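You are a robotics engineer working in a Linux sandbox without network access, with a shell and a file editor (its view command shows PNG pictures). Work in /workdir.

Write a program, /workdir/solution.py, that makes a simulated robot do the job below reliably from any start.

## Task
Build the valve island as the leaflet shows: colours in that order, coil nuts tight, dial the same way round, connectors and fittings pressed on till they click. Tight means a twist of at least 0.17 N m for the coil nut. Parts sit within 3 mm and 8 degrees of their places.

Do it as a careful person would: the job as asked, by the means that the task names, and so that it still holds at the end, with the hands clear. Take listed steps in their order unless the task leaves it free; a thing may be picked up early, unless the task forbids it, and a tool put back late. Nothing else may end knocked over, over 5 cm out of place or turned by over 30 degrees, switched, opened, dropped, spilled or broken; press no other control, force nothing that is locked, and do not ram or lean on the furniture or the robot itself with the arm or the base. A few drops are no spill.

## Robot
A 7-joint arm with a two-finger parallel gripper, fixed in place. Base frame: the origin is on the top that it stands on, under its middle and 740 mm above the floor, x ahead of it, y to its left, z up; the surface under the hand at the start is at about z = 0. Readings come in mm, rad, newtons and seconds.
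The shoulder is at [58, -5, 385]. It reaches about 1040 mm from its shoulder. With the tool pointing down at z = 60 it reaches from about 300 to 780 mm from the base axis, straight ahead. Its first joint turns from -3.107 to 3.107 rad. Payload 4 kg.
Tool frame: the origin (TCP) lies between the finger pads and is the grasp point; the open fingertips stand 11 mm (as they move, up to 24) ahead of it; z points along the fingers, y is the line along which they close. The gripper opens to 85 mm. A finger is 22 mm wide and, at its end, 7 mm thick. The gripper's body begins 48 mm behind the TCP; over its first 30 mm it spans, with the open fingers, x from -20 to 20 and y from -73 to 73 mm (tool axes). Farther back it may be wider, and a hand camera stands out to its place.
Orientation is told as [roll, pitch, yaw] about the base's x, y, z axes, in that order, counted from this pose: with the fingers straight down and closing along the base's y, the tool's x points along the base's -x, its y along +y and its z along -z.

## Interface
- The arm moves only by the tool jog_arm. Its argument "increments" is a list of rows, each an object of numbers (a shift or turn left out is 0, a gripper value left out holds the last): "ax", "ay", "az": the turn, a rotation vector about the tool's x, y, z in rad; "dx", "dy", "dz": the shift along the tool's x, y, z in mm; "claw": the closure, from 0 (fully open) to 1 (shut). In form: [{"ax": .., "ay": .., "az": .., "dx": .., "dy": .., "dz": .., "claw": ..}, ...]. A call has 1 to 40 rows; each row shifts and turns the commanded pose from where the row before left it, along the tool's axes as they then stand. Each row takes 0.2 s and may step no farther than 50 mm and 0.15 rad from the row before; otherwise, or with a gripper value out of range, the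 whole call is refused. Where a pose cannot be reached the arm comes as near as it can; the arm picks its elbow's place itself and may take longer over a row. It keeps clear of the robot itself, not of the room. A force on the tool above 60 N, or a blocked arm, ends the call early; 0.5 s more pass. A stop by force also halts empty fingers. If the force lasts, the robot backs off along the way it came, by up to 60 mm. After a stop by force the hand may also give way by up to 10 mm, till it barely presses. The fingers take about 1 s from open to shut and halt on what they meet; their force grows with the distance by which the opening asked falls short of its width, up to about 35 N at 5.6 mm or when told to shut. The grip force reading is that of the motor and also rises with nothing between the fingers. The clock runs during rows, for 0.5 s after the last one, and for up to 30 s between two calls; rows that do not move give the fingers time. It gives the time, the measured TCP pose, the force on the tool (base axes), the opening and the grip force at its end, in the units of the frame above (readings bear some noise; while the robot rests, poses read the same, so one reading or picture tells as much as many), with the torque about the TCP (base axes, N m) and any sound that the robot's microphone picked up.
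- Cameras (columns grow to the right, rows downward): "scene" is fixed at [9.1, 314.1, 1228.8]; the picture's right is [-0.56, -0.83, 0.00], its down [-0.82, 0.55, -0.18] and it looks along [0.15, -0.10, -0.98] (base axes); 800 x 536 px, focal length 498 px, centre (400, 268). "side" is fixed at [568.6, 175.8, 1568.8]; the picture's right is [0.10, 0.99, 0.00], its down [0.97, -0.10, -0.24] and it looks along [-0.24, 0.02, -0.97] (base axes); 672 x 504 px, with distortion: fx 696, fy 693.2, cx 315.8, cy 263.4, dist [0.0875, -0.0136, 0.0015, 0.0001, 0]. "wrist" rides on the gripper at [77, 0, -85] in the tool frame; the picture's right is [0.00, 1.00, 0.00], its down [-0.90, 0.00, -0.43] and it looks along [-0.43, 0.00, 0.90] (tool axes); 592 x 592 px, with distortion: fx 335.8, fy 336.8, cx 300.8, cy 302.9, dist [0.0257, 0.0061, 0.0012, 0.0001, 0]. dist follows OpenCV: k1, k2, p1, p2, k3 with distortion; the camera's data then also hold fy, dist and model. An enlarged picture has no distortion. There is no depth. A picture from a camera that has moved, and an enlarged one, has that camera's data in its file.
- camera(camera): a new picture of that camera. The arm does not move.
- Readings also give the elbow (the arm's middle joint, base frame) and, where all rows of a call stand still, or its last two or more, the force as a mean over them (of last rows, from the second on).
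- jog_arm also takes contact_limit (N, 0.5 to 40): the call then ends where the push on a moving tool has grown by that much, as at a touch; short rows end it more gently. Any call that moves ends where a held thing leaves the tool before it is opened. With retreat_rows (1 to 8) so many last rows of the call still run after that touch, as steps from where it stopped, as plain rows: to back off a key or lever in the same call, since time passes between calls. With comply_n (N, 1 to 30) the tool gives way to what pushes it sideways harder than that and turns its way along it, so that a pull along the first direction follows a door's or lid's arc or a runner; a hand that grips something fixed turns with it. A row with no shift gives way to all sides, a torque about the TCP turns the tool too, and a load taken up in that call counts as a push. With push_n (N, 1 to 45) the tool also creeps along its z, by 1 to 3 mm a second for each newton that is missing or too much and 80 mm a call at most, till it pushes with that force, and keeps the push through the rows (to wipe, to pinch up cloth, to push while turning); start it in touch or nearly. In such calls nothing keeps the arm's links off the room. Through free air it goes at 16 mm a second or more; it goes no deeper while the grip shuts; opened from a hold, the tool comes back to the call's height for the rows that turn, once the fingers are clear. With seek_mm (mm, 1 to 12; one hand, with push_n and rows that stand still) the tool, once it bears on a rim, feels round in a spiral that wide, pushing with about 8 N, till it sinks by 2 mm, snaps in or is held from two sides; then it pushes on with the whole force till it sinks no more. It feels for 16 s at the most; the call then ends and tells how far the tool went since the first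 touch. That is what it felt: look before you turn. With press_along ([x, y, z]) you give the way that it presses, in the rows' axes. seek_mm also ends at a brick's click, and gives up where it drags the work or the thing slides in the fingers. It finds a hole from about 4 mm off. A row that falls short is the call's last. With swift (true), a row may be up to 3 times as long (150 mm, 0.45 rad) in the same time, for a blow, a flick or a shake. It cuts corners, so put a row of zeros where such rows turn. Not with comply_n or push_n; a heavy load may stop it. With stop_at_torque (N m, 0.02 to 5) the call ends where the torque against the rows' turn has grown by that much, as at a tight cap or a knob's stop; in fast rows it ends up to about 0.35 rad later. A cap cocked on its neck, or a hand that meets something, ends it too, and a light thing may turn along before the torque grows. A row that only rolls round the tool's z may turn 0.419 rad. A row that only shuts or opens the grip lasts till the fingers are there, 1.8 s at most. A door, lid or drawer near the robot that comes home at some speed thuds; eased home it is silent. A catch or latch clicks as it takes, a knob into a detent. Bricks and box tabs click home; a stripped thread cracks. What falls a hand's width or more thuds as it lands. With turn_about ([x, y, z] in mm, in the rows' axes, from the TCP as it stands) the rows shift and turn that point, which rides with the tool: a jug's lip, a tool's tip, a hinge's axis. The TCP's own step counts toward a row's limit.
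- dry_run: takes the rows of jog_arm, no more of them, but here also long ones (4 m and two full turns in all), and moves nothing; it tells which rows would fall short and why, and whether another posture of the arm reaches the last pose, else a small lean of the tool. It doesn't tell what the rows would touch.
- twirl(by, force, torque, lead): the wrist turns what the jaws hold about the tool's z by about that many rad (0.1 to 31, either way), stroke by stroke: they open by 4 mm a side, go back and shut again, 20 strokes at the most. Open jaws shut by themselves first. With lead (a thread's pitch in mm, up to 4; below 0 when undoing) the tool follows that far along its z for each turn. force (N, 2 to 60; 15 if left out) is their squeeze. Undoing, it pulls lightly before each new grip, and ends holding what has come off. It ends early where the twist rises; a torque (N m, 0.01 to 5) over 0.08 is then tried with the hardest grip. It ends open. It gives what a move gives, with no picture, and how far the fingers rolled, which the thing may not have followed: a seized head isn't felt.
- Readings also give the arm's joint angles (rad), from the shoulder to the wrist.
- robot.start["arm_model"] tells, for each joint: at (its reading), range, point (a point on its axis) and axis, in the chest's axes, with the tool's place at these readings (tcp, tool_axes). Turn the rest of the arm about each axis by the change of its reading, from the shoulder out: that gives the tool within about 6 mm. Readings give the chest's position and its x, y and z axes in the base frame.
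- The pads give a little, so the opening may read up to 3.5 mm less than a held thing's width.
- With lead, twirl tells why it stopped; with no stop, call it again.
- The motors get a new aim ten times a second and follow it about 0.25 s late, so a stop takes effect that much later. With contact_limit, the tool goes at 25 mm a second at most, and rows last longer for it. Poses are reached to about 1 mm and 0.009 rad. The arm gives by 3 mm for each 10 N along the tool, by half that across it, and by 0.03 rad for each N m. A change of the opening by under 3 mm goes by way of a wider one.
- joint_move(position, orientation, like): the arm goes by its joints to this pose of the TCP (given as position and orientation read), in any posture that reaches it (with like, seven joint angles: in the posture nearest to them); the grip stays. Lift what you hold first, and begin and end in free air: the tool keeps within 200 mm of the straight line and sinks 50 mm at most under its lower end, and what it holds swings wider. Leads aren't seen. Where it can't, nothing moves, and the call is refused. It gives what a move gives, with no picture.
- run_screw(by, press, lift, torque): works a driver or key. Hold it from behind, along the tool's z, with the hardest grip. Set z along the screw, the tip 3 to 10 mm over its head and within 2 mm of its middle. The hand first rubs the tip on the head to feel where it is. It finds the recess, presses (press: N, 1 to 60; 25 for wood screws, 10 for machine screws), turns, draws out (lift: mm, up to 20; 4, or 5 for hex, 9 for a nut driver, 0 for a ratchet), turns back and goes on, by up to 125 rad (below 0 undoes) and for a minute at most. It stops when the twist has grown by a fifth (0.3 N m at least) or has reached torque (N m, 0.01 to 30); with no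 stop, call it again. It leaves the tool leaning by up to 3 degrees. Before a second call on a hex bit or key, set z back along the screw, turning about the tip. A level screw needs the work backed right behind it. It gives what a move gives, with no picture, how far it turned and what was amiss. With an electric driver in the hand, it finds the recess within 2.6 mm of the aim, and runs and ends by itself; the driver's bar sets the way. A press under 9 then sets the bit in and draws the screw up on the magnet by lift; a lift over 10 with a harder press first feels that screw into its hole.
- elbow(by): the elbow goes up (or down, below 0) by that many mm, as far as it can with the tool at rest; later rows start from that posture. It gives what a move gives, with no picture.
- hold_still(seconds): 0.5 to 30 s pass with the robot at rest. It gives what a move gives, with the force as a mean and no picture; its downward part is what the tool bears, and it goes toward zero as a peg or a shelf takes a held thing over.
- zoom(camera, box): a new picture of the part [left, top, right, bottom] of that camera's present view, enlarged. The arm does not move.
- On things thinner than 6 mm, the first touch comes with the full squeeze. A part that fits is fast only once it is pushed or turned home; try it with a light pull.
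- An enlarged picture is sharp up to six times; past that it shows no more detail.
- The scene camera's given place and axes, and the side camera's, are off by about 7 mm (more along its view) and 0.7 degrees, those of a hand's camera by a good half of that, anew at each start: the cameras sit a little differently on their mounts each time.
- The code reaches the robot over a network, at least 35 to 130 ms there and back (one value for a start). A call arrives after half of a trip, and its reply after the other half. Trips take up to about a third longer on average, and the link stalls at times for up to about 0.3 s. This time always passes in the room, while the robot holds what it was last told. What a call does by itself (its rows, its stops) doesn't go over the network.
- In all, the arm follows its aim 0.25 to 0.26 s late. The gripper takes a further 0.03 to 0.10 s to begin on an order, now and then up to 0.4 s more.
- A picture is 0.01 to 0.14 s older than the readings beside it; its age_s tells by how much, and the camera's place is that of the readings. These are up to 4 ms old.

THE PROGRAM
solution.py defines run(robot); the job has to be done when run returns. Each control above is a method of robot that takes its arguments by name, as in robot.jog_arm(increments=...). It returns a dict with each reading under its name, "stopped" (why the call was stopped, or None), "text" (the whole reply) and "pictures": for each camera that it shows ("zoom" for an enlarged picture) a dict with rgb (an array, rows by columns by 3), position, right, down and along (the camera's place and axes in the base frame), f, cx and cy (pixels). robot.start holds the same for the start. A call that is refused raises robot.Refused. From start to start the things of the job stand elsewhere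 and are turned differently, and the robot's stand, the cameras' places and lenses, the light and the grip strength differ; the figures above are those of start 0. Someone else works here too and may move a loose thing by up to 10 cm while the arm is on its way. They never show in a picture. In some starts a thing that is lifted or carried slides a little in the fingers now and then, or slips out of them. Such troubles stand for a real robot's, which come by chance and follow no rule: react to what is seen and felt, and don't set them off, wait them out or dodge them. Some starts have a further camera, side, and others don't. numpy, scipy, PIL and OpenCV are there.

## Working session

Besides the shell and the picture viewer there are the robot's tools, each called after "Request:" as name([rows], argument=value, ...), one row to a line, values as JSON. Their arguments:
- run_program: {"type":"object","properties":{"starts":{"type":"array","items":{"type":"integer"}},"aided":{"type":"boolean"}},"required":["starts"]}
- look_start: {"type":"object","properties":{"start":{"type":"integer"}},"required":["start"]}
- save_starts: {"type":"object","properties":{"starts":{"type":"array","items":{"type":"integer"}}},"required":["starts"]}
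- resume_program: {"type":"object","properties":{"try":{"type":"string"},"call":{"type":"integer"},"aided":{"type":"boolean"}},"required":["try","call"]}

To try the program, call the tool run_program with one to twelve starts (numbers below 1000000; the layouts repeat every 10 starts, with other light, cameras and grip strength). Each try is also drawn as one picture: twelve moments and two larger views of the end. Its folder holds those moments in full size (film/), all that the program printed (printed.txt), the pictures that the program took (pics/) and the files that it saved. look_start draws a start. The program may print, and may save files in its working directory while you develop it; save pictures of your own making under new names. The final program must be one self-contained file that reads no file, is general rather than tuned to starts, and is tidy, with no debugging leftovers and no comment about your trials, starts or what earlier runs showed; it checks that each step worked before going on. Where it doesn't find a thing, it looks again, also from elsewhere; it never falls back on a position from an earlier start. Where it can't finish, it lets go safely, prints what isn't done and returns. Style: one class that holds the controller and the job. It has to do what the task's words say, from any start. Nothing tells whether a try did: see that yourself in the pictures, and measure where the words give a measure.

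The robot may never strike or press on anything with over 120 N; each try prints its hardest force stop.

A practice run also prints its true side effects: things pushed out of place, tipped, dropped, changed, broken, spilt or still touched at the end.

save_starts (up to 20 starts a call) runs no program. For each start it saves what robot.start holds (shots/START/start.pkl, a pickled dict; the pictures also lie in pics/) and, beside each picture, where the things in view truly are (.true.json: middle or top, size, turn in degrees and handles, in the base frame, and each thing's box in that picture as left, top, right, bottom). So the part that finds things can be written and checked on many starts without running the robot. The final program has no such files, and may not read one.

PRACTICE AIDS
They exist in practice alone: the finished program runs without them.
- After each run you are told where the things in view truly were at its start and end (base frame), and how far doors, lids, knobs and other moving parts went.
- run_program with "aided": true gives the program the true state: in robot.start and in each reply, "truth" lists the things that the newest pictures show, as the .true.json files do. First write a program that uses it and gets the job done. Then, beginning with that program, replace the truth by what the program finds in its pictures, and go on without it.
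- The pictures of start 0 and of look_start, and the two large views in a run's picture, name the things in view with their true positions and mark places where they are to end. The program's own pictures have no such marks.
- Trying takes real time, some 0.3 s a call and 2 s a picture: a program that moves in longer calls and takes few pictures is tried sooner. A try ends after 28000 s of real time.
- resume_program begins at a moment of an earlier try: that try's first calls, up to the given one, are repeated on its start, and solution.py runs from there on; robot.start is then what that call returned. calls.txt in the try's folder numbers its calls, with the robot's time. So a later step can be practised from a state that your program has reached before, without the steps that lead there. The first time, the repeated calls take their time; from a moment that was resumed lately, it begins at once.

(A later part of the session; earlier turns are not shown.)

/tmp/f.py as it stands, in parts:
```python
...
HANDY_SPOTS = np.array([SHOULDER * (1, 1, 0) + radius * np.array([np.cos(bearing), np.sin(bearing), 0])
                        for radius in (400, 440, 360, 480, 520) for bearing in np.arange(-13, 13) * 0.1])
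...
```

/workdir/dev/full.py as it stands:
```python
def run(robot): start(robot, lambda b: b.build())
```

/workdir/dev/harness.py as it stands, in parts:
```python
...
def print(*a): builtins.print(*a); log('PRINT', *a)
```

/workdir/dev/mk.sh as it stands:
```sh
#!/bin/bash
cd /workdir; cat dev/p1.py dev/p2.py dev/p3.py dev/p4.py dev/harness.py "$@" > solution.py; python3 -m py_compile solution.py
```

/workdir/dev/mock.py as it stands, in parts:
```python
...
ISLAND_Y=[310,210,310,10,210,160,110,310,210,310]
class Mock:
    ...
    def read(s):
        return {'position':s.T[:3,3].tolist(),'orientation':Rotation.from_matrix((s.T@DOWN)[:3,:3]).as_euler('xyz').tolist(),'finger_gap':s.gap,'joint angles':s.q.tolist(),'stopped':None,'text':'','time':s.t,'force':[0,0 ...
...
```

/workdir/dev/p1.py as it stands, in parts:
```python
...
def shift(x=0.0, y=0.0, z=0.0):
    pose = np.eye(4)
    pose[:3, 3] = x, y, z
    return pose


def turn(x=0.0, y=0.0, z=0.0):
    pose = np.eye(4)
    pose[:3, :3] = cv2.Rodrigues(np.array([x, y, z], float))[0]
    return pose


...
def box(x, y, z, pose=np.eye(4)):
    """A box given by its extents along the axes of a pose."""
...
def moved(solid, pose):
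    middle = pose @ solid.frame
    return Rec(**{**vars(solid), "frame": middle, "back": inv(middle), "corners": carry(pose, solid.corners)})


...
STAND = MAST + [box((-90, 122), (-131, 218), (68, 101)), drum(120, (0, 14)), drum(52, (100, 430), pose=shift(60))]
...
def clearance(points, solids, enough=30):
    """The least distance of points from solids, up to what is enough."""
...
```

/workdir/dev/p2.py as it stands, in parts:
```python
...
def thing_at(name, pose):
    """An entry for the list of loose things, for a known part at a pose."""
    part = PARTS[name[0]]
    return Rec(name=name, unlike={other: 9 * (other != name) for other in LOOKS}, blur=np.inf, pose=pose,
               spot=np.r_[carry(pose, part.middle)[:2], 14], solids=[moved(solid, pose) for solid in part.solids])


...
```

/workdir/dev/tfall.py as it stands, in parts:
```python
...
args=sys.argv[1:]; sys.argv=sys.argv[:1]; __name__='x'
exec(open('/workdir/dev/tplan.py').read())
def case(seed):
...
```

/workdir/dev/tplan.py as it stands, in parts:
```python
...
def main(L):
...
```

```bash
cd /workdir; cat dev/tplan.py dev/mock.py dev/truth.py
```

```text
exec(open('/workdir/dev/mock.py').read())
def steps_of(b):
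    steps=[(("body","red"),shift(0,y,DECK)) for y in STATIONS]
    steps+=[((kind,None),shift(x,y,DECK+z)) for kind,x,z in STACK for y in STATIONS]
    steps+=[((k,None),shift(*n)) for k,n in zip(('silencer','silencer','cap','gauge'),NIPPLES)]
    return [(n,b.island@s) for n,s in steps]
def fake(b):
    r=b.robot
    b.scan=lambda v:None; b.find_walls=lambda v:None; b.picture=lambda:None; b.check_hold=lambda:True
    b.confirm=lambda part,pose,within,t:pose
    def inspect(name,spot,side=(0,0,1),d=6):
        b.look_at(spot,230); t=min(b.things,key=lambda t:norm(t.spot-spot))
        part=PARTS[name[0]]
        rest=min(part.rests,key=lambda rest:norm(rest[2,:3]-t.pose[2,:3]))
        if len(part.alike)>1 or name[0]=='gauge':
            rest=min(part.rests,key=lambda rest:abs(rest[2,2]-t.pose[2,2])); p=t.pose
            if abs(rest[2,2])<0.99: yaw=np.arctan2(p[1,2],p[0,2])-np.arctan2(rest[1,2],rest[0,2])
            else: yaw=yaw_of(p@inv(rest))
        else: yaw=yaw_of(t.pose@inv(rest))
        b.forget(t); b.things.append(thing_at(name,flat(*t.spot[:2],yaw)@rest)); return b.things[-1]
    b.inspect=inspect
    pick=b.pick
    def picked(thing,take,width,rest):
        r.width=width; b.msg+=f' [{tilt_of(thing.pose):.2f}>{tilt_of(rest):.2f} lean {tilt_of(take@DOWN):.2f} w{width:.0f} at {thing.spot[:2].round()}]'; pick(thing,take,width,rest)
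    b.pick=picked; b.msg=''
def main(L):
    b=world(L); b.things=[t for t in b.things if t.spot[0]>-50]; r=b.robot; fake(b)
    b.glide(shift(z=50)@b.aim); t0=time.process_time()
    b.survey(); print(L,'survey moves',r.moves,'t',round(r.t),'cpu',round(time.process_time()-t0,1))
    t0=time.process_time(); b.steps=steps_of(b); b.make_room(); print(L,'made room',r.moves,round(time.process_time()-t0),b.msg)
    for name,seat in steps_of(b):
        part=PARTS[name[0]]; c=[t for t in b.things if t.name==name]
        if not c: print(L,name,'none'); b.steps.pop(0); continue
        t0=time.process_time(); m0=r.moves; s0=r.t; b.msg=''
        try:
            b.fetch(name)
            goal=b.line_up(seat); b.glide(goal); q=r.q.copy()
            b.let_go(part.width)
            b.mounted+=[moved(s,seat) for s in part.solids]
            if abs(q[6])>2.6 or q[3]>2.515: b.msg+=f' q {q.round(2)}'
        except RuntimeError as e:
            b.msg+=' FAIL '+str(e); b.load=None
        cpu=time.process_time()-t0; b.steps.pop(0)
        if b.msg.count('[')>2 or 'FAIL' in b.msg or cpu>5: print(L,name[0],'moves',r.moves-m0,'t',round(r.t-s0),'cpu',round(cpu,1),b.msg,flush=True)
    print(L,'total moves',r.moves,'t',round(r.t),flush=True)
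if __name__=='__main__':
    for L in map(int,sys.argv[1:]): main(L)
import sys,pickle,glob,time
sys.path.insert(0,'/workdir/dev')
exec(''.join(open(f'/workdir/dev/p{i}.py').read() for i in (1,2,3,4)))
from truth import truth
np.set_printoptions(precision=2, suppress=True, linewidth=220)
def six(T): return np.r_[T[:3, 3], np.degrees(rotvec(T))]
def log(*a): pass
def note(*a): pass
ISLAND_Y=[310,210,310,10,210,160,110,310,210,310]
class Mock:
    class Refused(Exception): pass
    def __init__(s,L):
        s.start=pickle.load(open(f'/workdir/shots/{L}/start.pkl','rb')); s.arm=arm_of(s.start)
        s.q=np.array(s.start['joint angles']); s.gap=85.; s.t=0; s.moves=0
        s.T=shift(*s.start['position']); s.T[:3,:3]=Rotation.from_euler('xyz',s.start['orientation']).as_matrix(); s.T=s.T@DOWN
    def read(s):
        return {'position':s.T[:3,3].tolist(),'orientation':Rotation.from_matrix((s.T@DOWN)[:3,:3]).as_euler('xyz').tolist(),'finger_gap':s.gap,'joint angles':s.q.tolist(),'stopped':None,'text':'','time':s.t,'force':[0,0,0]}
    def joint_move(s,position,orientation,like):
        s.T=shift(*position); s.T[:3,:3]=Rotation.from_euler('xyz',orientation).as_matrix(); s.T=s.T@DOWN
        s.t+=np.abs(np.array(like)-s.q).max()/0.29+1; s.q=np.array(like); s.moves+=1; return s.read()
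    def hold_still(s,seconds): s.t+=seconds; return s.read()
    def jog_arm(s,increments,**k):
        for r in increments:
            s.T=s.T@nudge([r.get(k,0) for k in ('dx','dy','dz','ax','ay','az')]); s.t+=0.2
            if 'claw' in r: s.gap=85*(1-r['claw']) if r['claw']<1 else s.width
        q=solve_joints(s.arm,s.T,s.q,[0.6,0.2,1.2,0.2,1,0.2,0.4])
        if q is None: print('   !! glide unreachable')
        else: s.q=q
        return s.read()
def tool_of(p):
    T=shift(*p['tcp']); T[:3,:3]=Rotation.from_euler('xyz',p['ori']).as_matrix(); return T@DOWN
def fittings_of(L,b):
    import os
    if os.path.exists(f'/tmp/seen{L}.pkl'):
        t,b.on_table=pickle.load(open(f'/tmp/seen{L}.pkl','rb')); return t
    for f in sorted(glob.glob(f'/workdir/runs/009_start2{L}/s?.pkl')):
        p=pickle.load(open(f,'rb')); T=tool_of(p)
        C=np.eye(4); C[:3]=np.column_stack([p[k] for k in ('right','down','along','position')])
        b.robot.T=T; b.reading=b.robot.read(); v=view_of(p,T,inv(T)@C,b.screens()); b.find_walls(v); b.scan(v)
    pickle.dump((b.things,b.on_table),open(f'/tmp/seen{L}.pkl','wb')); return b.things
def world(L):
    b=ValveIslandBuilder(Mock(L)); b.island=flat(302,ISLAND_Y[L],0)
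    leaf=pickle.load(open('/workdir/dev/leaflets.pkl','rb'))[L]
    b.unseen=[]; b.leaflet=[moved(s,leaf) for s in LEAFLET_ROOM]; b.mounted=[moved(s,b.island) for s in MANIFOLD]
    T=b.robot.T; seen=fittings_of(L,b); b.robot.T=T; b.reading=b.robot.read()
    things=[]
    for t in truth(L):
        kind={'valve body':'body','solenoid coil':'coil','coil nut':'nut','coil connector':'connector'}.get(t['name'])
        if kind: things.append(thing_at((kind,'red' if kind=='body' else None),flat(*t['centre'][:2],np.radians(t['yaw']+90))@shift(-PARTS[kind].middle[0])))
    for t in seen:
        if t.name[0] in ('silencer','cap','gauge') and t.unlike[t.name]<3: things.append(thing_at(t.name,flat(*t.spot[:2],1.0)))
    b.things=things; y=ISLAND_Y[L]
    b.walls=[box((far+7,far+400),(-1500,1500),(-20,1500),turn(z=a)) for a,far in ((0,720),(pi/2,y+540),(pi,100),(-pi/2,812-y))]
    b.on_table|=(HANDY_SPOTS[:,0]<690)&(HANDY_SPOTS[:,1]>y-790)&(HANDY_SPOTS[:,1]<y+510)
    return b
import json,glob,numpy as np
def truth(layout):
    seen={}
    for f in glob.glob(f'/workdir/shots/{layout%10}/pics/*.true.json')+glob.glob(f'/workdir/shots/{layout%10+10}/pics/*.true.json'):
        for t in json.load(open(f))['things']:
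            if not any(k[0]==t['name'] and np.hypot(k[1]-t['centre'][0],k[2]-t['centre'][1])<5 for k in seen): seen[(t['name'],*t['centre'][:2])]=t
    return list(seen.values())
```

```bash
cd /workdir; cat > dev/tshift.py <<'E'
__name__='x'
exec(open('/workdir/dev/tplan.py').read())
_world=world
for arg in sys.argv[1:]:
    L,y=map(int,arg.split(':'))
    def world(L):
        b=_world(L); S=shift(y=y-ISLAND_Y[L])
        b.island=S@b.island
        for k in ('leaflet','mounted'): setattr(b,k,[moved(s,S) for s in getattr(b,k)])
        b.things=[thing_at(t.name,S@t.pose) for t in b.things]
        b.things=[t for t in b.things if clearance(t.spot[None]+[[0,0,0],[0,0,70]],STAND,100)>25]
        b.walls=[box((far+7,far+400),(-1500,1500),(-20,1500),turn(z=a)) for a,far in ((0,720),(pi/2,y+540),(pi,100),(-pi/2,812-y))]
        b.on_table=(HANDY_SPOTS[:,0]<690)&(HANDY_SPOTS[:,1]>y-790)&(HANDY_SPOTS[:,1]<y+510)
        return b
    print('=== layout',L,'island y',y,flush=True)
    try: main(L)
    except Exception as e: print('EXC',repr(e))
E
(nice python3 dev/tshift.py 3:-40 3:60 6:60 1:260 0:260 0:360 2:360 7:410 3:-90 5:110 4:160 > /tmp/tshift.txt 2>&1 &) ; for i in 1 2 3 4; do cp dev/p$i.py dev/p${i}_037.py; done; dev/mk.sh dev/full.py
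```

```text
(no output)
```

Request:
run_program(starts=[96,97,98,99,100,101,102,103,104,105,106,107])

```text
start 96: the program ran to its end; ended at 2071 s after 1044 calls; force stops 0; side effects: none; picture: runs/037_start96/film.png
truly, at the start (base frame, mm): valve body middle [155.0, 518.0, 12.0], turned 129.0 degrees; solenoid coil middle [406.0, -20.0, 15.0], turned 84.0 degrees; valve body middle [407.0, 92.0, 12.0], turned 61.0 degrees; solenoid coil middle [91.0, 242.0, 15.0], turned -50.0 degrees; valve body middle [308.0, 442.0, 12.0], turned 64.0 degrees; solenoid coil middle [198.0, 370.0, 15.0], turned 116.0 degrees; valve body middle [609.0, 272.0, 12.0], turned 83.0 degrees; solenoid coil middle [321.0, 235.0, 15.0], turned 156.0 degrees; coil nut middle [363.0, -359.0, 7.0], turned 140.0 degrees; coil connector middle [415.0, -358.0, 13.0], turned 48.0 degrees; coil nut middle [153.0, -183.0, 7.0], turned 18.0 degrees; coil connector middle [514.0, -409.0, 13.0], turned -101.0 degrees; coil nut middle [273.0, -453.0, 7.0], turned 111.0 degrees; coil connector middle [111.0, -326.0, 13.0], turned -68.0 degrees; coil nut middle [120.0, -390.0, 7.0], turned 85.0 degrees; coil connector middle [409.0, -482.0, 13.0], turned -124.0 degrees
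truly, at the end (base frame, mm): valve body middle [287.0, 110.0, 50.0], turned -90.0 degrees; solenoid coil middle [287.0, 110.0, 77.0], turned -90.0 degrees; valve body middle [287.0, 56.0, 50.0], turned -90.0 degrees; solenoid coil middle [287.0, 2.0, 77.0], turned -90.0 degrees; valve body middle [287.0, 2.0, 50.0], turned -90.0 degrees; solenoid coil middle [287.0, -52.0, 77.0], turned -90.0 degrees; valve body middle [287.0, -52.0, 50.0], turned -90.0 degrees; solenoid coil middle [287.0, 56.0, 77.0], turned -90.0 degrees; coil nut middle [302.0, 2.0, 99.0], turned 168.0 degrees; coil connector middle [265.0, 110.0, 90.0], turned -90.0 degrees; coil nut middle [302.0, 110.0, 99.0], turned -1.0 degrees; coil connector middle [265.0, 2.0, 90.0], turned -90.0 degrees; coil nut middle [302.0, -52.0, 99.0], turned 152.0 degrees; coil connector middle [265.0, 56.0, 89.0], turned -90.0 degrees; coil nut middle [302.0, 56.0, 99.0], turned 143.0 degrees; coil connector middle [265.0, -52.0, 90.0], turned -90.0 degrees
green body: it is no longer where it was seen
The valve island is built.

start 97: the program ran to its end; ended at 2118 s after 1088 calls; force stops 0; side effects: none; picture: runs/037_start97/film.png
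truly, at the start (base frame, mm): valve body middle [162.0, 608.0, 12.0], turned -40.0 degrees; solenoid coil middle [185.0, 409.0, 15.0], turned 160.0 degrees; valve body middle [159.0, 249.0, 12.0], turned 24.0 degrees; solenoid coil middle [290.0, 680.0, 15.0], turned -114.0 degrees; valve body middle [403.0, 611.0, 12.0], turned -95.0 degrees; solenoid coil middle [455.0, 536.0, 15.0], turned 6.0 degrees; valve body middle [322.0, 496.0, 12.0], turned -61.0 degrees; solenoid coil middle [428.0, 345.0, 15.0], turned 174.0 degrees; coil nut middle [258.0, -221.0, 7.0], turned -125.0 degrees; coil connector middle [416.0, 270.0, 13.0], turned -79.0 degrees; coil nut middle [278.0, -103.0, 7.0], turned -59.0 degrees; coil connector middle [505.0, -252.0, 13.0], turned -35.0 degrees; coil nut middle [567.0, -105.0, 7.0], turned 120.0 degrees; coil connector middle [286.0, -166.0, 13.0], turned -115.0 degrees; coil nut middle [347.0, -225.0, 7.0], turned 31.0 degrees; coil connector middle [456.0, -134.0, 13.0], turned -157.0 degrees
truly, at the end (base frame, mm): valve body middle [288.0, 310.0, 50.0], turned -90.0 degrees; solenoid coil middle [287.0, 256.0, 77.0], turned -90.0 degrees; valve body middle [288.0, 256.0, 50.0], turned -90.0 degrees; solenoid coil middle [287.0, 148.0, 77.0], turned -90.0 degrees; valve body middle [287.0, 202.0, 50.0], turned -90.0 degrees; solenoid coil middle [287.0, 202.0, 77.0], turned -90.0 degrees; valve body middle [288.0, 148.0, 50.0], turned -90.0 degrees; solenoid coil middle [287.0, 310.0, 77.0], turned -90.0 degrees; coil nut middle [302.0, 202.0, 99.0], turned -90.0 degrees; coil connector middle [265.0, 310.0, 89.0], turned -90.0 degrees; coil nut middle [302.0, 310.0, 99.0], turned -73.0 degrees; coil connector middle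 [265.0, 148.0, 89.0], turned -91.0 degrees; coil nut middle [302.0, 256.0, 99.0], turned -136.0 degrees; coil connector middle [265.0, 256.0, 90.0], turned -90.0 degrees; coil nut middle [302.0, 148.0, 99.0], turned 60.0 degrees; coil connector middle [265.0, 202.0, 89.0], turned -90.0 degrees
red body: it is no longer where it was seen
coil: it is no longer where it was seen
The valve island is built.

start 98: the program ran to its end; ended at 1995 s after 1025 calls; force stops 0; side effects: none; picture: runs/037_start98/film.png
truly, at the start (base frame, mm): valve body middle [533.0, 447.0, 12.0], turned -149.0 degrees; solenoid coil middle [428.0, 115.0, 15.0], turned -41.0 degrees; valve body middle [441.0, 368.0, 12.0], turned 60.0 degrees; solenoid coil middle [184.0, 300.0, 15.0], turned 131.0 degrees; valve body middle [157.0, 395.0, 12.0], turned -52.0 degrees; solenoid coil middle [331.0, 503.0, 15.0], turned -7.0 degrees; valve body middle [299.0, 399.0, 12.0], turned 153.0 degrees; solenoid coil middle [361.0, 651.0, 15.0], turned -120.0 degrees; coil nut middle [122.0, -268.0, 7.0], turned 59.0 degrees; coil connector middle [373.0, -252.0, 13.0], turned -126.0 degrees; coil nut middle [397.0, -162.0, 7.0], turned -177.0 degrees; coil connector middle [393.0, -90.0, 13.0], turned 155.0 degrees; coil nut middle [452.0, -377.0, 7.0], turned -173.0 degrees; coil connector middle [293.0, -254.0, 13.0], turned -143.0 degrees; coil nut middle [466.0, -292.0, 7.0], turned -116.0 degrees; coil connector middle [43.0, -171.0, 13.0], turned 125.0 degrees
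truly, at the end (base frame, mm): valve body middle [287.0, 210.0, 50.0], turned -90.0 degrees; solenoid coil middle [287.0, 210.0, 77.0], turned -90.0 degrees; valve body middle [287.0, 156.0, 50.0], turned -90.0 degrees; solenoid coil middle [288.0, 156.0, 77.0], turned -90.0 degrees; valve body middle [288.0, 102.0, 50.0], turned -90.0 degrees; solenoid coil middle [287.0, 102.0, 77.0], turned -90.0 degrees; valve body middle [287.0, 48.0, 50.0], turned -90.0 degrees; solenoid coil middle [287.0, 48.0, 77.0], turned -90.0 degrees; coil nut middle [302.0, 156.0, 99.0], turned 132.0 degrees; coil connector middle [266.0, 48.0, 89.0], turned -90.0 degrees; coil nut middle [302.0, 210.0, 99.0], turned -164.0 degrees; coil connector middle [265.0, 210.0, 89.0], turned -90.0 degrees; coil nut middle [302.0, 48.0, 99.0], turned -149.0 degrees; coil connector middle [265.0, 102.0, 90.0], turned -90.0 degrees; coil nut middle [302.0, 102.0, 99.0], turned -101.0 degrees; coil connector middle [266.0, 156.0, 89.0], turned -90.0 degrees
blue body: it is no longer where it was seen
nut: it slipped out of the fingers
The valve island is built.

start 99: the program ran to its end; ended at 2329 s after 1228 calls; force stops 0; side effects: none; picture: runs/037_start99/film.png
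truly, at the start (base frame, mm): valve body middle [346.0, 618.0, 12.0], turned 134.0 degrees; solenoid coil middle [462.0, 420.0, 15.0], turned -31.0 degrees; valve body middle [191.0, 603.0, 12.0], turned -13.0 degrees; solenoid coil middle [142.0, 379.0, 15.0], turned 120.0 degrees; valve body middle [262.0, 424.0, 12.0], turned 8.0 degrees; solenoid coil middle [320.0, 429.0, 15.0], turned -5.0 degrees; valve body middle [542.0, 514.0, 12.0], turned 60.0 degrees; solenoid coil middle [314.0, 527.0, 15.0], turned -29.0 degrees; coil nut middle [63.0, -276.0, 7.0], turned 16.0 degrees; coil connector middle [179.0, 148.0, 13.0], turned -128.0 degrees; coil nut middle [402.0, 211.0, 7.0], turned 124.0 degrees; coil connector middle [141.0, -70.0, 13.0], turned 22.0 degrees; coil nut middle [424.0, -118.0, 7.0], turned -134.0 degrees; coil connector middle [310.0, -277.0, 13.0], turned -102.0 degrees; coil nut middle [321.0, -87.0, 7.0], turned -91.0 degrees; coil connector middle [383.0, 9.0, 13.0], turned -9.0 degrees
truly, at the end (base frame, mm): valve body middle [287.0, 310.0, 50.0], turned -90.0 degrees; solenoid coil middle [287.0, 202.0, 77.0], turned -90.0 degrees; valve body middle [287.0, 256.0, 50.0], turned -90.0 degrees; solenoid coil middle [287.0, 310.0, 77.0], turned -90.0 degrees; valve body middle [287.0, 202.0, 50.0], turned -90.0 degrees; solenoid coil middle [287.0, 256.0, 77.0], turned -90.0 degrees; valve body middle [288.0, 148.0, 50.0], turned -90.0 degrees; solenoid coil middle [287.0, 148.0, 77.0], turned -90.0 degrees; coil nut middle [302.0, 148.0, 99.0], turned 137.0 degrees; coil connector middle [265.0, 256.0, 89.0], turned -90.0 degrees; coil nut middle [302.0, 310.0, 99.0], turned 79.0 degrees; coil connector middle [265.0, 310.0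, 90.0], turned -90.0 degrees; coil nut middle [302.0, 202.0, 99.0], turned -135.0 degrees; coil connector middle [266.0, 202.0, 89.0], turned -90.0 degrees; coil nut middle [302.0, 256.0, 99.0], turned -91.0 degrees; coil connector middle [265.0, 148.0, 89.0], turned -91.0 degrees
blue body: it slipped out of the fingers
coil: it slipped out of the fingers
coil: it slipped out of the fingers
nut: it is no longer where it was seen
silencer: it slipped out of the fingers
silencer: it slipped out of the fingers
The valve island is built.

start 100: the program ran to its end; ended at 763 s after 440 calls; force stops 0; side effects: none; picture: runs/037_start100/film.png
truly, at the start (base frame, mm): valve body middle [174.0, 583.0, 12.0], turned 109.0 degrees; solenoid coil middle [76.0, 306.0, 15.0], turned -141.0 degrees; valve body middle [519.0, 460.0, 12.0], turned -158.0 degrees; solenoid coil middle [365.0, 431.0, 15.0], turned -114.0 degrees; valve body middle [306.0, 654.0, 12.0], turned 171.0 degrees; solenoid coil middle [218.0, 440.0, 15.0], turned -40.0 degrees; valve body middle [373.0, 524.0, 12.0], turned -28.0 degrees; solenoid coil middle [424.0, 684.0, 15.0], turned 15.0 degrees; coil nut middle [379.0, -239.0, 7.0], turned 104.0 degrees; coil connector middle [178.0, 146.0, 13.0], turned -12.0 degrees; coil nut middle [489.0, -114.0, 7.0], turned -155.0 degrees; coil connector middle [68.0, -192.0, 13.0], turned 30.0 degrees; coil nut middle [222.0, -257.0, 7.0], turned 163.0 degrees; coil connector middle [407.0, -49.0, 13.0], turned -68.0 degrees; coil nut middle [322.0, -290.0, 7.0], turned 68.0 degrees; coil connector middle [157.0, -175.0, 13.0], turned 78.0 degrees
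truly, at the end (base frame, mm): valve body middle [287.0, 310.0, 50.0], turned -90.0 degrees; solenoid coil middle [113.0, 215.0, 15.0], turned -150.0 degrees; valve body middle [287.0, 256.0, 50.0], turned -90.0 degrees; solenoid coil middle [287.0, 256.0, 77.0], turned -90.0 degrees; valve body middle [287.0, 202.0, 50.0], turned -90.0 degrees; solenoid coil middle [287.0, 310.0, 77.0], turned -90.0 degrees; valve body middle [287.0, 148.0, 50.0], turned -90.0 degrees; solenoid coil middle [424.0, 684.0, 15.0], turned 15.0 degrees; coil nut middle [379.0, -239.0, 7.0], turned 104.0 degrees; coil connector middle [416.0, 75.0, 13.0], turned -165.0 degrees; coil nut middle [489.0, -114.0, 7.0], turned -155.0 degrees; coil connector middle [68.0, -192.0, 13.0], turned 30.0 degrees; coil nut middle [222.0, -257.0, 7.0], turned 163.0 degrees; coil connector middle [407.0, -49.0, 13.0], turned -68.0 degrees; coil nut middle [322.0, -290.0, 7.0], turned 68.0 degrees; coil connector middle [157.0, -175.0, 13.0], turned 78.0 degrees
coil: it is no longer where it was seen
coil: it is no longer where it was seen
coil: it is no longer where it was seen
coil: it is no longer where it was seen
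coil: it is no longer where it was seen
coil: it is no longer where it was seen
coil: it is no longer where it was seen
coil: it is no longer where it was seen
coil: it is no longer where it was seen
coil: it is no longer where it was seen
coil: it is no longer where it was seen
Stopped: it is no longer where it was seen. Not mounted: coil, coil, nut, nut, nut, nut, connector, connector, connector, connector, silencer, silencer, cap, gauge.

start 101: the program ran to its end; ended at 2469 s after 1245 calls; force stops 0; side effects: none; picture: runs/037_start101/film.png
truly, at the start (base frame, mm): valve body middle [373.0, 597.0, 12.0], turned 51.0 degrees; solenoid coil middle [477.0, 467.0, 15.0], turned 96.0 degrees; valve body middle [271.0, 647.0, 12.0], turned -174.0 degrees; solenoid coil middle [250.0, 409.0, 15.0], turned -45.0 degrees; valve body middle [133.0, 429.0, 12.0], turned -152.0 degrees; solenoid coil middle [317.0, 323.0, 15.0], turned 85.0 degrees; valve body middle [413.0, 178.0, 12.0], turned 111.0 degrees; solenoid coil middle [369.0, 438.0, 15.0], turned 76.0 degrees; coil nut middle [168.0, -311.0, 7.0], turned -113.0 degrees; coil connector middle [463.0, -438.0, 13.0], turned -63.0 degrees; coil nut middle [447.0, -222.0, 7.0], turned 135.0 degrees; coil connector middle [448.0, 3.0, 13.0], turned -91.0 degrees; coil nut middle [260.0, -196.0, 7.0], turned 133.0 degrees; coil connector middle [385.0, -266.0, 13.0], turned 114.0 degrees; coil nut middle [376.0, -324.0, 7.0], turned -31.0 degrees; coil connector middle [147.0, -501.0, 13.0], turned -95.0 degrees
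truly, at the end (base frame, mm): valve body middle [287.0, 210.0, 50.0], turned -90.0 degrees; solenoid coil middle [287.0, 48.0, 77.0], turned -90.0 degrees; valve body middle [288.0, 156.0, 50.0], turned -90.0 degrees; solenoid coil middle [287.0, 156.0, 77.0], turned -90.0 degrees; valve body middle [287.0, 102.0, 50.0], turned -90.0 degrees; solenoid coil middle [288.0, 210.0, 77.0], turned -90.0 degrees; valve body middle [287.0, 48.0, 50.0], turned -90.0 degrees; solenoid coil middle [287.0, 102.0, 77.0], turned -90.0 degrees; coil nut middle [302.0, 48.0, 99.0], turned -51.0 degrees; coil connector middle [265.0, 102.0, 89.0], turned -90.0 degrees; coil nut middle [302.0, 156.0, 99.0], turned -179.0 degrees; coil connector middle [266.0, 210.0, 90.0], turned -91.0 degrees; coil nut middle [302.0, 210.0, 99.0], turned 116.0 degrees; coil connector middle [265.0, 156.0, 89.0], turned -90.0 degrees; coil nut middle [302.0, 102.0, 99.0], turned 0.0 degrees; coil connector middle [265.0, 48.0, 89.0], turned -90.0 degrees
red body: it lies badly in the fingers
yellow body: it slipped out of the fingers
coil: it slipped out of the fingers
nut: it slipped out of the fingers
silencer: it slipped out of the fingers
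silencer: it slipped out of the fingers
The valve island is built.

start 102: the program ran to its end; ended at 2775 s after 1365 calls; force stops 0; side effects: none; picture: runs/037_start102/film.png
truly, at the start (base frame, mm): valve body middle [136.0, 571.0, 12.0], turned -140.0 degrees; solenoid coil middle [377.0, 400.0, 15.0], turned -92.0 degrees; valve body middle [375.0, 488.0, 12.0], turned 57.0 degrees; solenoid coil middle [179.0, 403.0, 15.0], turned 6.0 degrees; valve body middle [208.0, 649.0, 12.0], turned -83.0 degrees; solenoid coil middle [559.0, 639.0, 15.0], turned 104.0 degrees; valve body middle [529.0, 447.0, 12.0], turned -50.0 degrees; solenoid coil middle [386.0, 197.0, 15.0], turned 72.0 degrees; coil nut middle [250.0, -146.0, 7.0], turned -127.0 degrees; coil connector middle [363.0, -226.0, 13.0], turned 16.0 degrees; coil nut middle [456.0, -272.0, 7.0], turned -129.0 degrees; coil connector middle [546.0, -243.0, 13.0], turned -93.0 degrees; coil nut middle [250.0, -208.0, 7.0], turned -76.0 degrees; coil connector middle [378.0, 108.0, 13.0], turned -3.0 degrees; coil nut middle [115.0, -276.0, 7.0], turned -43.0 degrees; coil connector middle [145.0, -33.0, 13.0], turned -30.0 degrees
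truly, at the end (base frame, mm): valve body middle [287.0, 310.0, 50.0], turned -90.0 degrees; solenoid coil middle [287.0, 256.0, 77.0], turned -90.0 degrees; valve body middle [287.0, 256.0, 50.0], turned -90.0 degrees; solenoid coil middle [287.0, 202.0, 77.0], turned -90.0 degrees; valve body middle [287.0, 202.0, 50.0], turned -90.0 degrees; solenoid coil middle [287.0, 148.0, 77.0], turned -90.0 degrees; valve body middle [287.0, 148.0, 50.0], turned -90.0 degrees; solenoid coil middle [287.0, 310.0, 77.0], turned -90.0 degrees; coil nut middle [302.0, 310.0, 99.0], turned -146.0 degrees; coil connector middle [265.0, 202.0, 89.0], turned -90.0 degrees; coil nut middle [302.0, 148.0, 99.0], turned -123.0 degrees; coil connector middle [265.0, 148.0, 89.0], turned -90.0 degrees; coil nut middle [302.0, 256.0, 99.0], turned -53.0 degrees; coil connector middle [265.0, 310.0, 89.0], turned -90.0 degrees; coil nut middle [302.0, 202.0, 99.0], turned 19.0 degrees; coil connector middle [265.0, 256.0, 89.0], turned -90.0 degrees
connector: it slipped out of the fingers
coil: it slipped out of the fingers
silencer: it slipped out of the fingers
cap: it slipped out of the fingers
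The valve island is built.

start 103: the program ran to its end; ended at 2011 s after 1041 calls; force stops 0; side effects: none; picture: runs/037_start103/film.png
truly, at the start (base frame, mm): valve body middle [199.0, 392.0, 12.0], turned 133.0 degrees; solenoid coil middle [247.0, 291.0, 15.0], turned -74.0 degrees; valve body middle [386.0, 63.0, 12.0], turned -42.0 degrees; solenoid coil middle [192.0, 71.0, 15.0], turned -175.0 degrees; valve body middle [133.0, 248.0, 12.0], turned 173.0 degrees; solenoid coil middle [406.0, -101.0, 15.0], turned 147.0 degrees; valve body middle [342.0, 190.0, 12.0], turned 43.0 degrees; solenoid coil middle [458.0, 361.0, 15.0], turned 20.0 degrees; coil nut middle [421.0, -223.0, 7.0], turned -54.0 degrees; coil connector middle [395.0, -313.0, 13.0], turned 6.0 degrees; coil nut middle [163.0, -497.0, 7.0], turned 102.0 degrees; coil connector middle [384.0, -559.0, 13.0], turned 138.0 degrees; coil nut middle [160.0, -290.0, 7.0], turned -49.0 degrees; coil connector middle [333.0, -383.0, 13.0], turned -111.0 degrees; coil nut middle [470.0, -392.0, 7.0], turned 23.0 degrees; coil connector middle [323.0, -638.0, 13.0], turned 3.0 degrees
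truly, at the end (base frame, mm): valve body middle [287.0, 10.0, 50.0], turned -90.0 degrees; solenoid coil middle [287.0, -44.0, 77.0], turned -90.0 degrees; valve body middle [287.0, -44.0, 50.0], turned -90.0 degrees; solenoid coil middle [287.0, -98.0, 77.0], turned -90.0 degrees; valve body middle [287.0, -98.0, 50.0], turned -90.0 degrees; solenoid coil middle [287.0, 10.0, 77.0], turned -90.0 degrees; valve body middle [287.0, -152.0, 50.0], turned -90.0 degrees; solenoid coil middle [288.0, -152.0, 77.0], turned -90.0 degrees; coil nut middle [302.0, 10.0, 99.0], turned -39.0 degrees; coil connector middle [265.0, 10.0, 89.0], turned -90.0 degrees; coil nut middle [302.0, -152.0, 99.0], turned 159.0 degrees; coil connector middle [265.0, -152.0, 90.0], turned -90.0 degrees; coil nut middle [302.0, -44.0, 99.0], turned 7.0 degrees; coil connector middle [265.0, -44.0, 90.0], turned -90.0 degrees; coil nut middle [302.0, -98.0, 99.0], turned 81.0 degrees; coil connector middle [265.0, -98.0, 89.0], turned -90.0 degrees
green body: the fingers met something on the way down
The valve island is built.

start 104: the program ran to its end; ended at 2405 s after 1188 calls; force stops 0; side effects: none; picture: runs/037_start104/film.png
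truly, at the start (base frame, mm): valve body middle [241.0, 381.0, 12.0], turned 27.0 degrees; solenoid coil middle [158.0, 293.0, 15.0], turned 79.0 degrees; valve body middle [410.0, 257.0, 12.0], turned -167.0 degrees; solenoid coil middle [145.0, 473.0, 15.0], turned 73.0 degrees; valve body middle [281.0, 530.0, 12.0], turned 16.0 degrees; solenoid coil middle [396.0, 421.0, 15.0], turned -159.0 degrees; valve body middle [505.0, 519.0, 12.0], turned -171.0 degrees; solenoid coil middle [335.0, 334.0, 15.0], turned 125.0 degrees; coil nut middle [390.0, -33.0, 7.0], turned 97.0 degrees; coil connector middle [573.0, -219.0, 13.0], turned -54.0 degrees; coil nut middle [383.0, -116.0, 7.0], turned 163.0 degrees; coil connector middle [388.0, 42.0, 13.0], turned 74.0 degrees; coil nut middle [173.0, -309.0, 7.0], turned -89.0 degrees; coil connector middle [558.0, -371.0, 13.0], turned 129.0 degrees; coil nut middle [262.0, -377.0, 7.0], turned 36.0 degrees; coil connector middle [381.0, -193.0, 13.0], turned -61.0 degrees
truly, at the end (base frame, mm): valve body middle [287.0, 210.0, 50.0], turned -90.0 degrees; solenoid coil middle [287.0, 210.0, 77.0], turned -90.0 degrees; valve body middle [288.0, 156.0, 50.0], turned -90.0 degrees; solenoid coil middle [287.0, 48.0, 77.0], turned -90.0 degrees; valve body middle [288.0, 102.0, 50.0], turned -90.0 degrees; solenoid coil middle [287.0, 102.0, 77.0], turned -90.0 degrees; valve body middle [288.0, 48.0, 50.0], turned -90.0 degrees; solenoid coil middle [287.0, 156.0, 77.0], turned -90.0 degrees; coil nut middle [302.0, 210.0, 99.0], turned 79.0 degrees; coil connector middle [265.0, 101.0, 90.0], turned -90.0 degrees; coil nut middle [302.0, 156.0, 99.0], turned 162.0 degrees; coil connector middle [266.0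, 209.0, 90.0], turned -90.0 degrees; coil nut middle [302.0, 102.0, 99.0], turned -60.0 degrees; coil connector middle [265.0, 48.0, 89.0], turned -90.0 degrees; coil nut middle [302.0, 48.0, 99.0], turned 80.0 degrees; coil connector middle [265.0, 156.0, 89.0], turned -90.0 degrees
red body: it lies badly in the fingers
coil: it is no longer where it was seen
silencer: it slipped out of the fingers
silencer: it slipped out of the fingers
silencer: it slipped out of the fingers
silencer: it slipped out of the fingers
The valve island is built.

start 105: the program ran to its end; ended at 2056 s after 1059 calls; force stops 0; side effects: none; picture: runs/037_start105/film.png
truly, at the start (base frame, mm): valve body middle [111.0, 525.0, 12.0], turned -78.0 degrees; solenoid coil middle [246.0, 516.0, 15.0], turned 9.0 degrees; valve body middle [373.0, 409.0, 12.0], turned -42.0 degrees; solenoid coil middle [482.0, 501.0, 15.0], turned -155.0 degrees; valve body middle [443.0, 257.0, 12.0], turned 31.0 degrees; solenoid coil middle [370.0, 75.0, 15.0], turned -175.0 degrees; valve body middle [14.0, 363.0, 12.0], turned -31.0 degrees; solenoid coil middle [247.0, 383.0, 15.0], turned 119.0 degrees; coil nut middle [325.0, -459.0, 7.0], turned -172.0 degrees; coil connector middle [254.0, -219.0, 13.0], turned -6.0 degrees; coil nut middle [209.0, -127.0, 7.0], turned 149.0 degrees; coil connector middle [503.0, -484.0, 13.0], turned -65.0 degrees; coil nut middle [388.0, -392.0, 7.0], turned 132.0 degrees; coil connector middle [159.0, -431.0, 13.0], turned 176.0 degrees; coil nut middle [307.0, -235.0, 7.0], turned -35.0 degrees; coil connector middle [363.0, -256.0, 13.0], turned -24.0 degrees
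truly, at the end (base frame, mm): valve body middle [287.0, 160.0, 50.0], turned -90.0 degrees; solenoid coil middle [287.0, 52.0, 77.0], turned -90.0 degrees; valve body middle [287.0, 106.0, 50.0], turned -90.0 degrees; solenoid coil middle [287.0, -2.0, 77.0], turned -90.0 degrees; valve body middle [287.0, 52.0, 50.0], turned -90.0 degrees; solenoid coil middle [287.0, 160.0, 77.0], turned -90.0 degrees; valve body middle [288.0, -2.0, 50.0], turned -90.0 degrees; solenoid coil middle [287.0, 106.0, 77.0], turned -90.0 degrees; coil nut middle [302.0, 52.0, 99.0], turned -125.0 degrees; coil connector middle [265.0, 160.0, 89.0], turned -90.0 degrees; coil nut middle [302.0, 106.0, 99.0], turned 136.0 degrees; coil connector middle [265.0, -2.0, 90.0], turned -90.0 degrees; coil nut middle [302.0, -2.0, 99.0], turned 159.0 degrees; coil connector middle [265.0, 52.0, 90.0], turned -90.0 degrees; coil nut middle [302.0, 160.0, 99.0], turned 2.0 degrees; coil connector middle [265.0, 106.0, 90.0], turned -90.0 degrees
The valve island is built.

start 106: the program ran to its end; ended at 1993 s after 1028 calls; force stops 0; side effects: none; picture: runs/037_start106/film.png
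truly, at the start (base frame, mm): valve body middle [155.0, 518.0, 12.0], turned 129.0 degrees; solenoid coil middle [406.0, -20.0, 15.0], turned 84.0 degrees; valve body middle [407.0, 92.0, 12.0], turned 61.0 degrees; solenoid coil middle [91.0, 242.0, 15.0], turned -50.0 degrees; valve body middle [308.0, 442.0, 12.0], turned 64.0 degrees; solenoid coil middle [198.0, 370.0, 15.0], turned 116.0 degrees; valve body middle [609.0, 272.0, 12.0], turned 83.0 degrees; solenoid coil middle [321.0, 235.0, 15.0], turned 156.0 degrees; coil nut middle [363.0, -359.0, 7.0], turned 140.0 degrees; coil connector middle [415.0, -358.0, 13.0], turned 48.0 degrees; coil nut middle [153.0, -183.0, 7.0], turned 18.0 degrees; coil connector middle [514.0, -409.0, 13.0], turned -101.0 degrees; coil nut middle [273.0, -453.0, 7.0], turned 111.0 degrees; coil connector middle [111.0, -326.0, 13.0], turned -68.0 degrees; coil nut middle [120.0, -390.0, 7.0], turned 85.0 degrees; coil connector middle [409.0, -482.0, 13.0], turned -124.0 degrees
truly, at the end (base frame, mm): valve body middle [287.0, 110.0, 50.0], turned -90.0 degrees; solenoid coil middle [287.0, 110.0, 77.0], turned -90.0 degrees; valve body middle [288.0, 56.0, 50.0], turned -90.0 degrees; solenoid coil middle [287.0, 2.0, 77.0], turned -90.0 degrees; valve body middle [287.0, 2.0, 50.0], turned -90.0 degrees; solenoid coil middle [287.0, -52.0, 77.0], turned -90.0 degrees; valve body middle [287.0, -52.0, 50.0], turned -90.0 degrees; solenoid coil middle [287.0, 56.0, 77.0], turned -90.0 degrees; coil nut middle [302.0, 56.0, 99.0], turned 170.0 degrees; coil connector middle [265.0, 110.0, 89.0], turned -90.0 degrees; coil nut middle [302.0, 110.0, 99.0], turned 1.0 degrees; coil connector middle [265.0, 2.0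, 90.0], turned -90.0 degrees; coil nut middle [302.0, -52.0, 99.0], turned 153.0 degrees; coil connector middle [265.0, 56.0, 90.0], turned -90.0 degrees; coil nut middle [302.0, 2.0, 99.0], turned 145.0 degrees; coil connector middle [266.0, -52.0, 90.0], turned -90.0 degrees
nut: it is no longer where it was seen
The valve island is built.

start 107: the program ran to its end; ended at 2037 s after 1057 calls; force stops 0; side effects: none; picture: runs/037_start107/film.png
truly, at the start (base frame, mm): valve body middle [162.0, 608.0, 12.0], turned -40.0 degrees; solenoid coil middle [185.0, 409.0, 15.0], turned 160.0 degrees; valve body middle [159.0, 249.0, 12.0], turned 24.0 degrees; solenoid coil middle [290.0, 680.0, 15.0], turned -114.0 degrees; valve body middle [403.0, 611.0, 12.0], turned -95.0 degrees; solenoid coil middle [455.0, 536.0, 15.0], turned 6.0 degrees; valve body middle [322.0, 496.0, 12.0], turned -61.0 degrees; solenoid coil middle [428.0, 345.0, 15.0], turned 174.0 degrees; coil nut middle [258.0, -221.0, 7.0], turned -125.0 degrees; coil connector middle [416.0, 270.0, 13.0], turned -79.0 degrees; coil nut middle [278.0, -103.0, 7.0], turned -59.0 degrees; coil connector middle [505.0, -252.0, 13.0], turned -35.0 degrees; coil nut middle [567.0, -105.0, 7.0], turned 120.0 degrees; coil connector middle [286.0, -166.0, 13.0], turned -115.0 degrees; coil nut middle [347.0, -225.0, 7.0], turned 31.0 degrees; coil connector middle [456.0, -134.0, 13.0], turned -157.0 degrees
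truly, at the end (base frame, mm): valve body middle [287.0, 310.0, 50.0], turned -90.0 degrees; solenoid coil middle [287.0, 256.0, 77.0], turned -90.0 degrees; valve body middle [287.0, 256.0, 50.0], turned -90.0 degrees; solenoid coil middle [287.0, 148.0, 77.0], turned -90.0 degrees; valve body middle [287.0, 202.0, 50.0], turned -90.0 degrees; solenoid coil middle [287.0, 202.0, 77.0], turned -90.0 degrees; valve body middle [287.0, 148.0, 50.0], turned -90.0 degrees; solenoid coil middle [288.0, 310.0, 77.0], turned -90.0 degrees; coil nut middle [302.0, 202.0, 99.0], turned -95.0 degrees; coil connector middle [266.0, 310.0, 90.0], turned -90.0 degrees; coil nut middle [302.0, 310.0, 99.0], turned -78.0 degrees; coil connector middle [265.0, 149.0, 89.0], turned -90.0 degrees; coil nut middle [302.0, 256.0, 99.0], turned -141.0 degrees; coil connector middle [265.0, 256.0, 90.0], turned -90.0 degrees; coil nut middle [302.0, 148.0, 99.0], turned 56.0 degrees; coil connector middle [265.0, 202.0, 89.0], turned -90.0 degrees
The valve island is built.
```

```bash
cd /workdir; grep -v '^   [0-9]' runs/037_start100/log.txt | tail -62 | cut -c1-170 | head -50; ls runs/037_start100/*.pk | xargs -n1 basename | tail -30 | tr '\n' ' '; cat /tmp/tshift.txt | cut -c1-200
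```

```text
located ('coil', None) [120.72 202.08   0.     0.     0.   -59.48] 0.68 1.1
alone None
move [120.06 219.11  24.1   -7.49  27.45  29.9 ] lean 0.49 width 64 to tilt 0.0
confirm [ 0.02 -0.08  0.    0.    0.    0.15] 0.7
confirm [-0.  0.  0.  0.  0. -0.] 0.0
PRINT coil: it is no longer where it was seen
located ('coil', None) [120.36 201.67   0.     0.     0.   -59.8 ] 0.67 0.9
alone (('coil', None), np.float64(1.0))
move [119.79 218.69  24.1   -7.41  27.47  29.58] lean 0.49 width 64 to tilt 0.0
confirm [-0.35  0.37  0.    0.    0.    0.45] 0.71
confirm [ 0.  0.  0.  0.  0. -0.] 0.0
PRINT coil: it is no longer where it was seen
located ('coil', None) [120.64 201.77   0.     0.     0.   -59.78] 0.65 0.5
alone (('coil', None), np.float64(1.0))
move [120.07 218.79  24.1   -7.41  27.46  29.6 ] lean 0.49 width 64 to tilt 0.0
confirm [-0.07 -0.02  0.    0.    0.    0.52] 0.7
confirm [ 0.  0.  0.  0.  0. -0.] 0.0
PRINT coil: it is no longer where it was seen
located ('coil', None) [120.65 201.54   0.     0.     0.   -59.82] 0.67 0.9
alone (('coil', None), np.float64(1.0))
move [120.09 218.56  24.1   -7.41  27.47  29.57] lean 0.49 width 64 to tilt 0.0
confirm [-0.63  0.16  0.    0.    0.    0.43] 0.72
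confirm [ 0.  0.  0.  0.  0. -0.] 0.0
PRINT coil: it is no longer where it was seen
located ('coil', None) [120.41 202.05   0.     0.     0.   -59.6 ] 0.65 0.9
alone (('coil', None), np.float64(1.0))
move [119.79 219.07  24.1   -7.46  27.46  29.78] lean 0.49 width 64 to tilt 0.0
confirm [-0.09  0.19  0.    0.    0.    0.23] 0.71
confirm [ 0.  0.  0.  0.  0. -0.] 0.0
PRINT coil: it is no longer where it was seen
located ('coil', None) [120.27 201.65   0.     0.     0.   -59.8 ] 0.67 0.9
alone (('coil', None), np.float64(1.0))
move [119.7  218.67  24.1   -7.41  27.47  29.59] lean 0.49 width 64 to tilt 0.0
confirm [-0.51  0.52  0.    0.    0.    0.5 ] 0.7
confirm [-0.  0.  0.  0.  0.  0.] 0.0
PRINT coil: it is no longer where it was seen
located ('coil', None) [120.34 201.87   0.     0.     0.   -59.58] 0.67 0.9
alone (('coil', None), np.float64(1.0))
move [119.7  218.9   24.1   -7.46  27.46  29.8 ] lean 0.49 width 64 to tilt 0.0
confirm [0.09 0.49 0.   0.   0.   0.28] 0.72
confirm [0. 0. 0. 0. 0. 0.] 0.0
PRINT coil: it is no longer where it was seen
located ('coil', None) [120.56 201.73   0.     0.     0.   -59.74] 0.67 0.9
alone (('coil', None), np.float64(1.0))
move [119.98 218.76  24.1   -7.43  27.46  29.65] lean 0.49 width 64 to tilt 0.0
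confirm [-0.3   0.16  0.    0.    0.    0.41] 0.69
confirm [ 0.  0.  0.  0.  0. -0.] 0.0
PRINT coil: it is no longer where it was seen
located ('coil', None) [120.17 201.9    0.     0.     0.   -59.7 ] 0.67 0.5
alone (('coil', None), np.float64(1.0))
0301b.pk 0308a.pk 0313b.pk 0316b.pk 0323a.pk 0328b.pk 0331b.pk 0338a.pk 0343b.pk 0346b.pk 0353a.pk 0358b.pk 0361b.pk 0368a.pk 0373b.pk 0376b.pk 0383a.pk 0388b.pk 0391b.pk 0398a.pk 0403b.pk 0406b.pk 0413a.pk 0418b.pk 0421b.pk 0428a.pk 0433b.pk 0436b.pk replies.pk start.pk === layout 3 island y -40
3 survey moves 10 t 43 cpu 0.5
cap: the hand cannot get at it
3 made room 29 24  [0.00>0.00 lean 0.39 w64 at [192.  21.]]
3 ('body', 'red') none
3 total moves 162 t 673
=== layout 3 island y 60
3 survey moves 11 t 47 cpu 0.6
cap: the hand cannot get at it
3 made room 28 27  [0.00>0.00 lean 0.29 w64 at [192. 121.]]
3 body moves 8 t 42 cpu 1.1  [0.00>0.00 lean 0.16 w30 at [133. 298.]] q [-0.15  0.76  0.04  2.44  0.01  0.1  -2.97]
3 nut moves 7 t 36 cpu 1.7  [0.00>0.00 lean 0.00 w24 at [ 160. -240.]] q [ 0.02  0.55 -0.    2.52  0.    0.07 -0.02]
3 total moves 168 t 741
=== layout 6 island y 60
6 survey moves 12 t 47 cpu 0.7
6 made room 20 5 
6 coil moves 8 t 39 cpu 1.9  [0.00>0.00 lean 0.08 w28 at [406. -70.]] q [ 0.2   0.66 -0.03  2.44 -0.    0.12  2.92]
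6 ('coil', None) none
6 nut moves 6 t 24 cpu 1.3  [0.00>0.00 lean 0.00 w24 at [ 363. -409.]] q [ 0.02  0.55  0.    2.52  0.    0.07 -0.02]
6 connector moves 5 t 25 cpu 1.8  [0.00>0.00 lean 0.16 w22 at [ 415. -408.]] q [ 0.18  0.63 -0.06  2.44 -0.01  0.23  2.92]
6 connector moves 13 t 65 cpu 3.4  [0.00>0.00 lean 0.00 w30 at [ 514. -459.]] [0.00>0.00 lean 0.16 w22 at [ 256. -484.]]
6 total moves 164 t 707
=== layout 1 island y 260
1 survey moves 12 t 47 cpu 0.6
1 made room 16 4 
1 total moves 159 t 683
=== layout 0 island y 260
0 survey moves 12 t 48 cpu 0.5
0 made room 17 2  [0.00>0.00 lean 0.39 w30 at [178.  96.]]
0 coil moves 16 t 76 cpu 4.3  [0.00>0.00 lean 0.29 w28 at [ 76. 256.]] [0.00>0.00 lean 0.00 w28 at [318. 476.]]
0 coil moves 11 t 48 cpu 2.1  [0.00>0.00 lean 0.10 w28 at [424. 634.]] [0.00>0.00 lean 0.04 w28 at [348. 425.]]
0 connector moves 13 t 70 cpu 2.7  [0.00>0.00 lean 0.00 w30 at [ 157. -225.]] [0.00>0.00 lean 0.04 w22 at [ 198. -334.]]
0 connector moves 12 t 65 cpu 2.4  [0.00>0.00 lean 0.10 w22 at [  68. -242.]] [0.00>0.00 lean 0.12 w22 at [ 159. -343.]]
0 gauge moves 5 t 35 cpu 5.3  [0.00>0.00 lean 0.32 w38 at [ 178. -137.]]
0 total moves 183 t 822
=== layout 0 island y 360
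0 survey moves 10 t 41 cpu 0.4
0 made room 15 2  [0.00>0.00 lean 0.20 w30 at [178. 196.]]
0 coil moves 14 t 52 cpu 2.6  [0.00>0.00 lean 0.49 w28 at [424. 734.]] [0.00>0.00 lean 0.00 w28 at [427. 362.]]
0 connector moves 12 t 58 cpu 2.9  [0.00>0.00 lean 0.32 w22 at [ 157. -125.]] q [ 0.47  1.04 -1.05  2.41  1.68  1.15 -2.81]
0 ('connector', None) none
0 gauge moves 9 t 61 cpu 8.5  [0.00>0.00 lean 0.39 w38 at [178. -37.]] [0.00>0.00 lean 0.04 w38 at [ 404. -106.]]
0 total moves 163 t 721
=== layout 2 island y 360
2 survey moves 9 t 40 cpu 0.4
2 made room 28 7  [0.00>0.00 lean 0.00 w22 at [378. 158.]]
2 coil moves 18 t 79 cpu 4.7  [0.00>0.00 lean 0.59 w28 at [559. 689.]] [0.00>0.00 lean 0.00 w28 at [ 313. -286.]]
2 nut moves 12 t 68 cpu 3.4  [0.00>0.00 lean 0.10 w24 at [250. -96.]] [0.00>0.00 lean 0.00 w24 at [ 284. -282.]]
2 nut moves 8 t 56 cpu 3.9  [0.00>0.00 lean 0.10 w24 at [ 115. -226.]] [0.00>0.00 lean 0.00 w24 at [ 156. -347.]]
2 ('connector', None) none
2 total moves 189 t 837
=== layout 7 island y 410
7 survey moves 9 t 40 cpu 0.5
7 made room 16 5 
7 body moves 15 t 60 cpu 4.6  [0.00>0.00 lean 0.29 w68 at [403. 711.]] [0.00>0.00 lean 0.04 w30 at [ 446. -235.]]
7 coil moves 16 t 60 cpu 3.2  [0.00>0.00 lean 0.39 w64 at [290. 780.]] [0.00>0.00 lean 0.00 w28 at [ 446. -235.]]
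7 nut moves 10 t 62 cpu 3.0  [0.00>0.00 lean 0.10 w24 at [278.  -3.]] [0.00>0.00 lean 0.00 w24 at [ 311. -258.]]
7 nut moves 15 t 64 cpu 3.9  [0.00>0.00 lean 0.10 w24 at [567.  -5.]] [0.00>0.00 lean 0.00 w24 at [ 423. -248.]]
7 nut moves 10 t 63 cpu 3.2  [0.00>0.00 lean 0.10 w24 at [ 258. -121.]] [0.00>0.00 lean 0.00 w24 at [ 311. -258.]]
7 total moves 191 t 813
=== layout 3 island y -90
3 survey moves 9 t 39 cpu 0.6
cap: the hand cannot get at it
3 made room 27 24  [0.00>0.00 lean 0.49 w28 at [192. -29.]]
3 ('body', 'red') none
3 connector moves 12 t 56 cpu 3.1  [0.00>0.00 lean 0.10 w30 at [ 384. -659.]] [0.00>0.00 lean 0.00 w22 at [ 164. -346.]]
3 total moves 167 t 719
=== layout 5 island y 110
5 survey moves 11 t 47 cpu 0.6
5 made room 31 8  [0.00>0.00 lean 0.00 w64 at [370.  25.]] [0.00>0.00 lean 0.10 w24 at [ 209. -177.]]
5 nut moves 6 t 24 cpu 0.8  [0.00>0.00 lean 0.00 w24 at [ 388. -442.]] q [ 0.    0.55 -0.    2.52  0.    0.07 -0.  ]
5 total moves 175 t 717
=== layout 4 island y 160
4 survey moves 11 t 47 cpu 0.5
4 made room 24 2 
4 coil moves 11 t 59 cpu 2.1  [0.00>0.00 lean 0.20 w28 at [158. 243.]] [0.00>0.00 lean 0.00 w28 at [231. 308.]]
4 nut moves 7 t 25 cpu 0.8  [0.00>0.00 lean 0.00 w24 at [ 262. -427.]] q [-0.01  0.55  0.    2.52  0.    0.07  0.01]
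4 total moves 169 t 711
```

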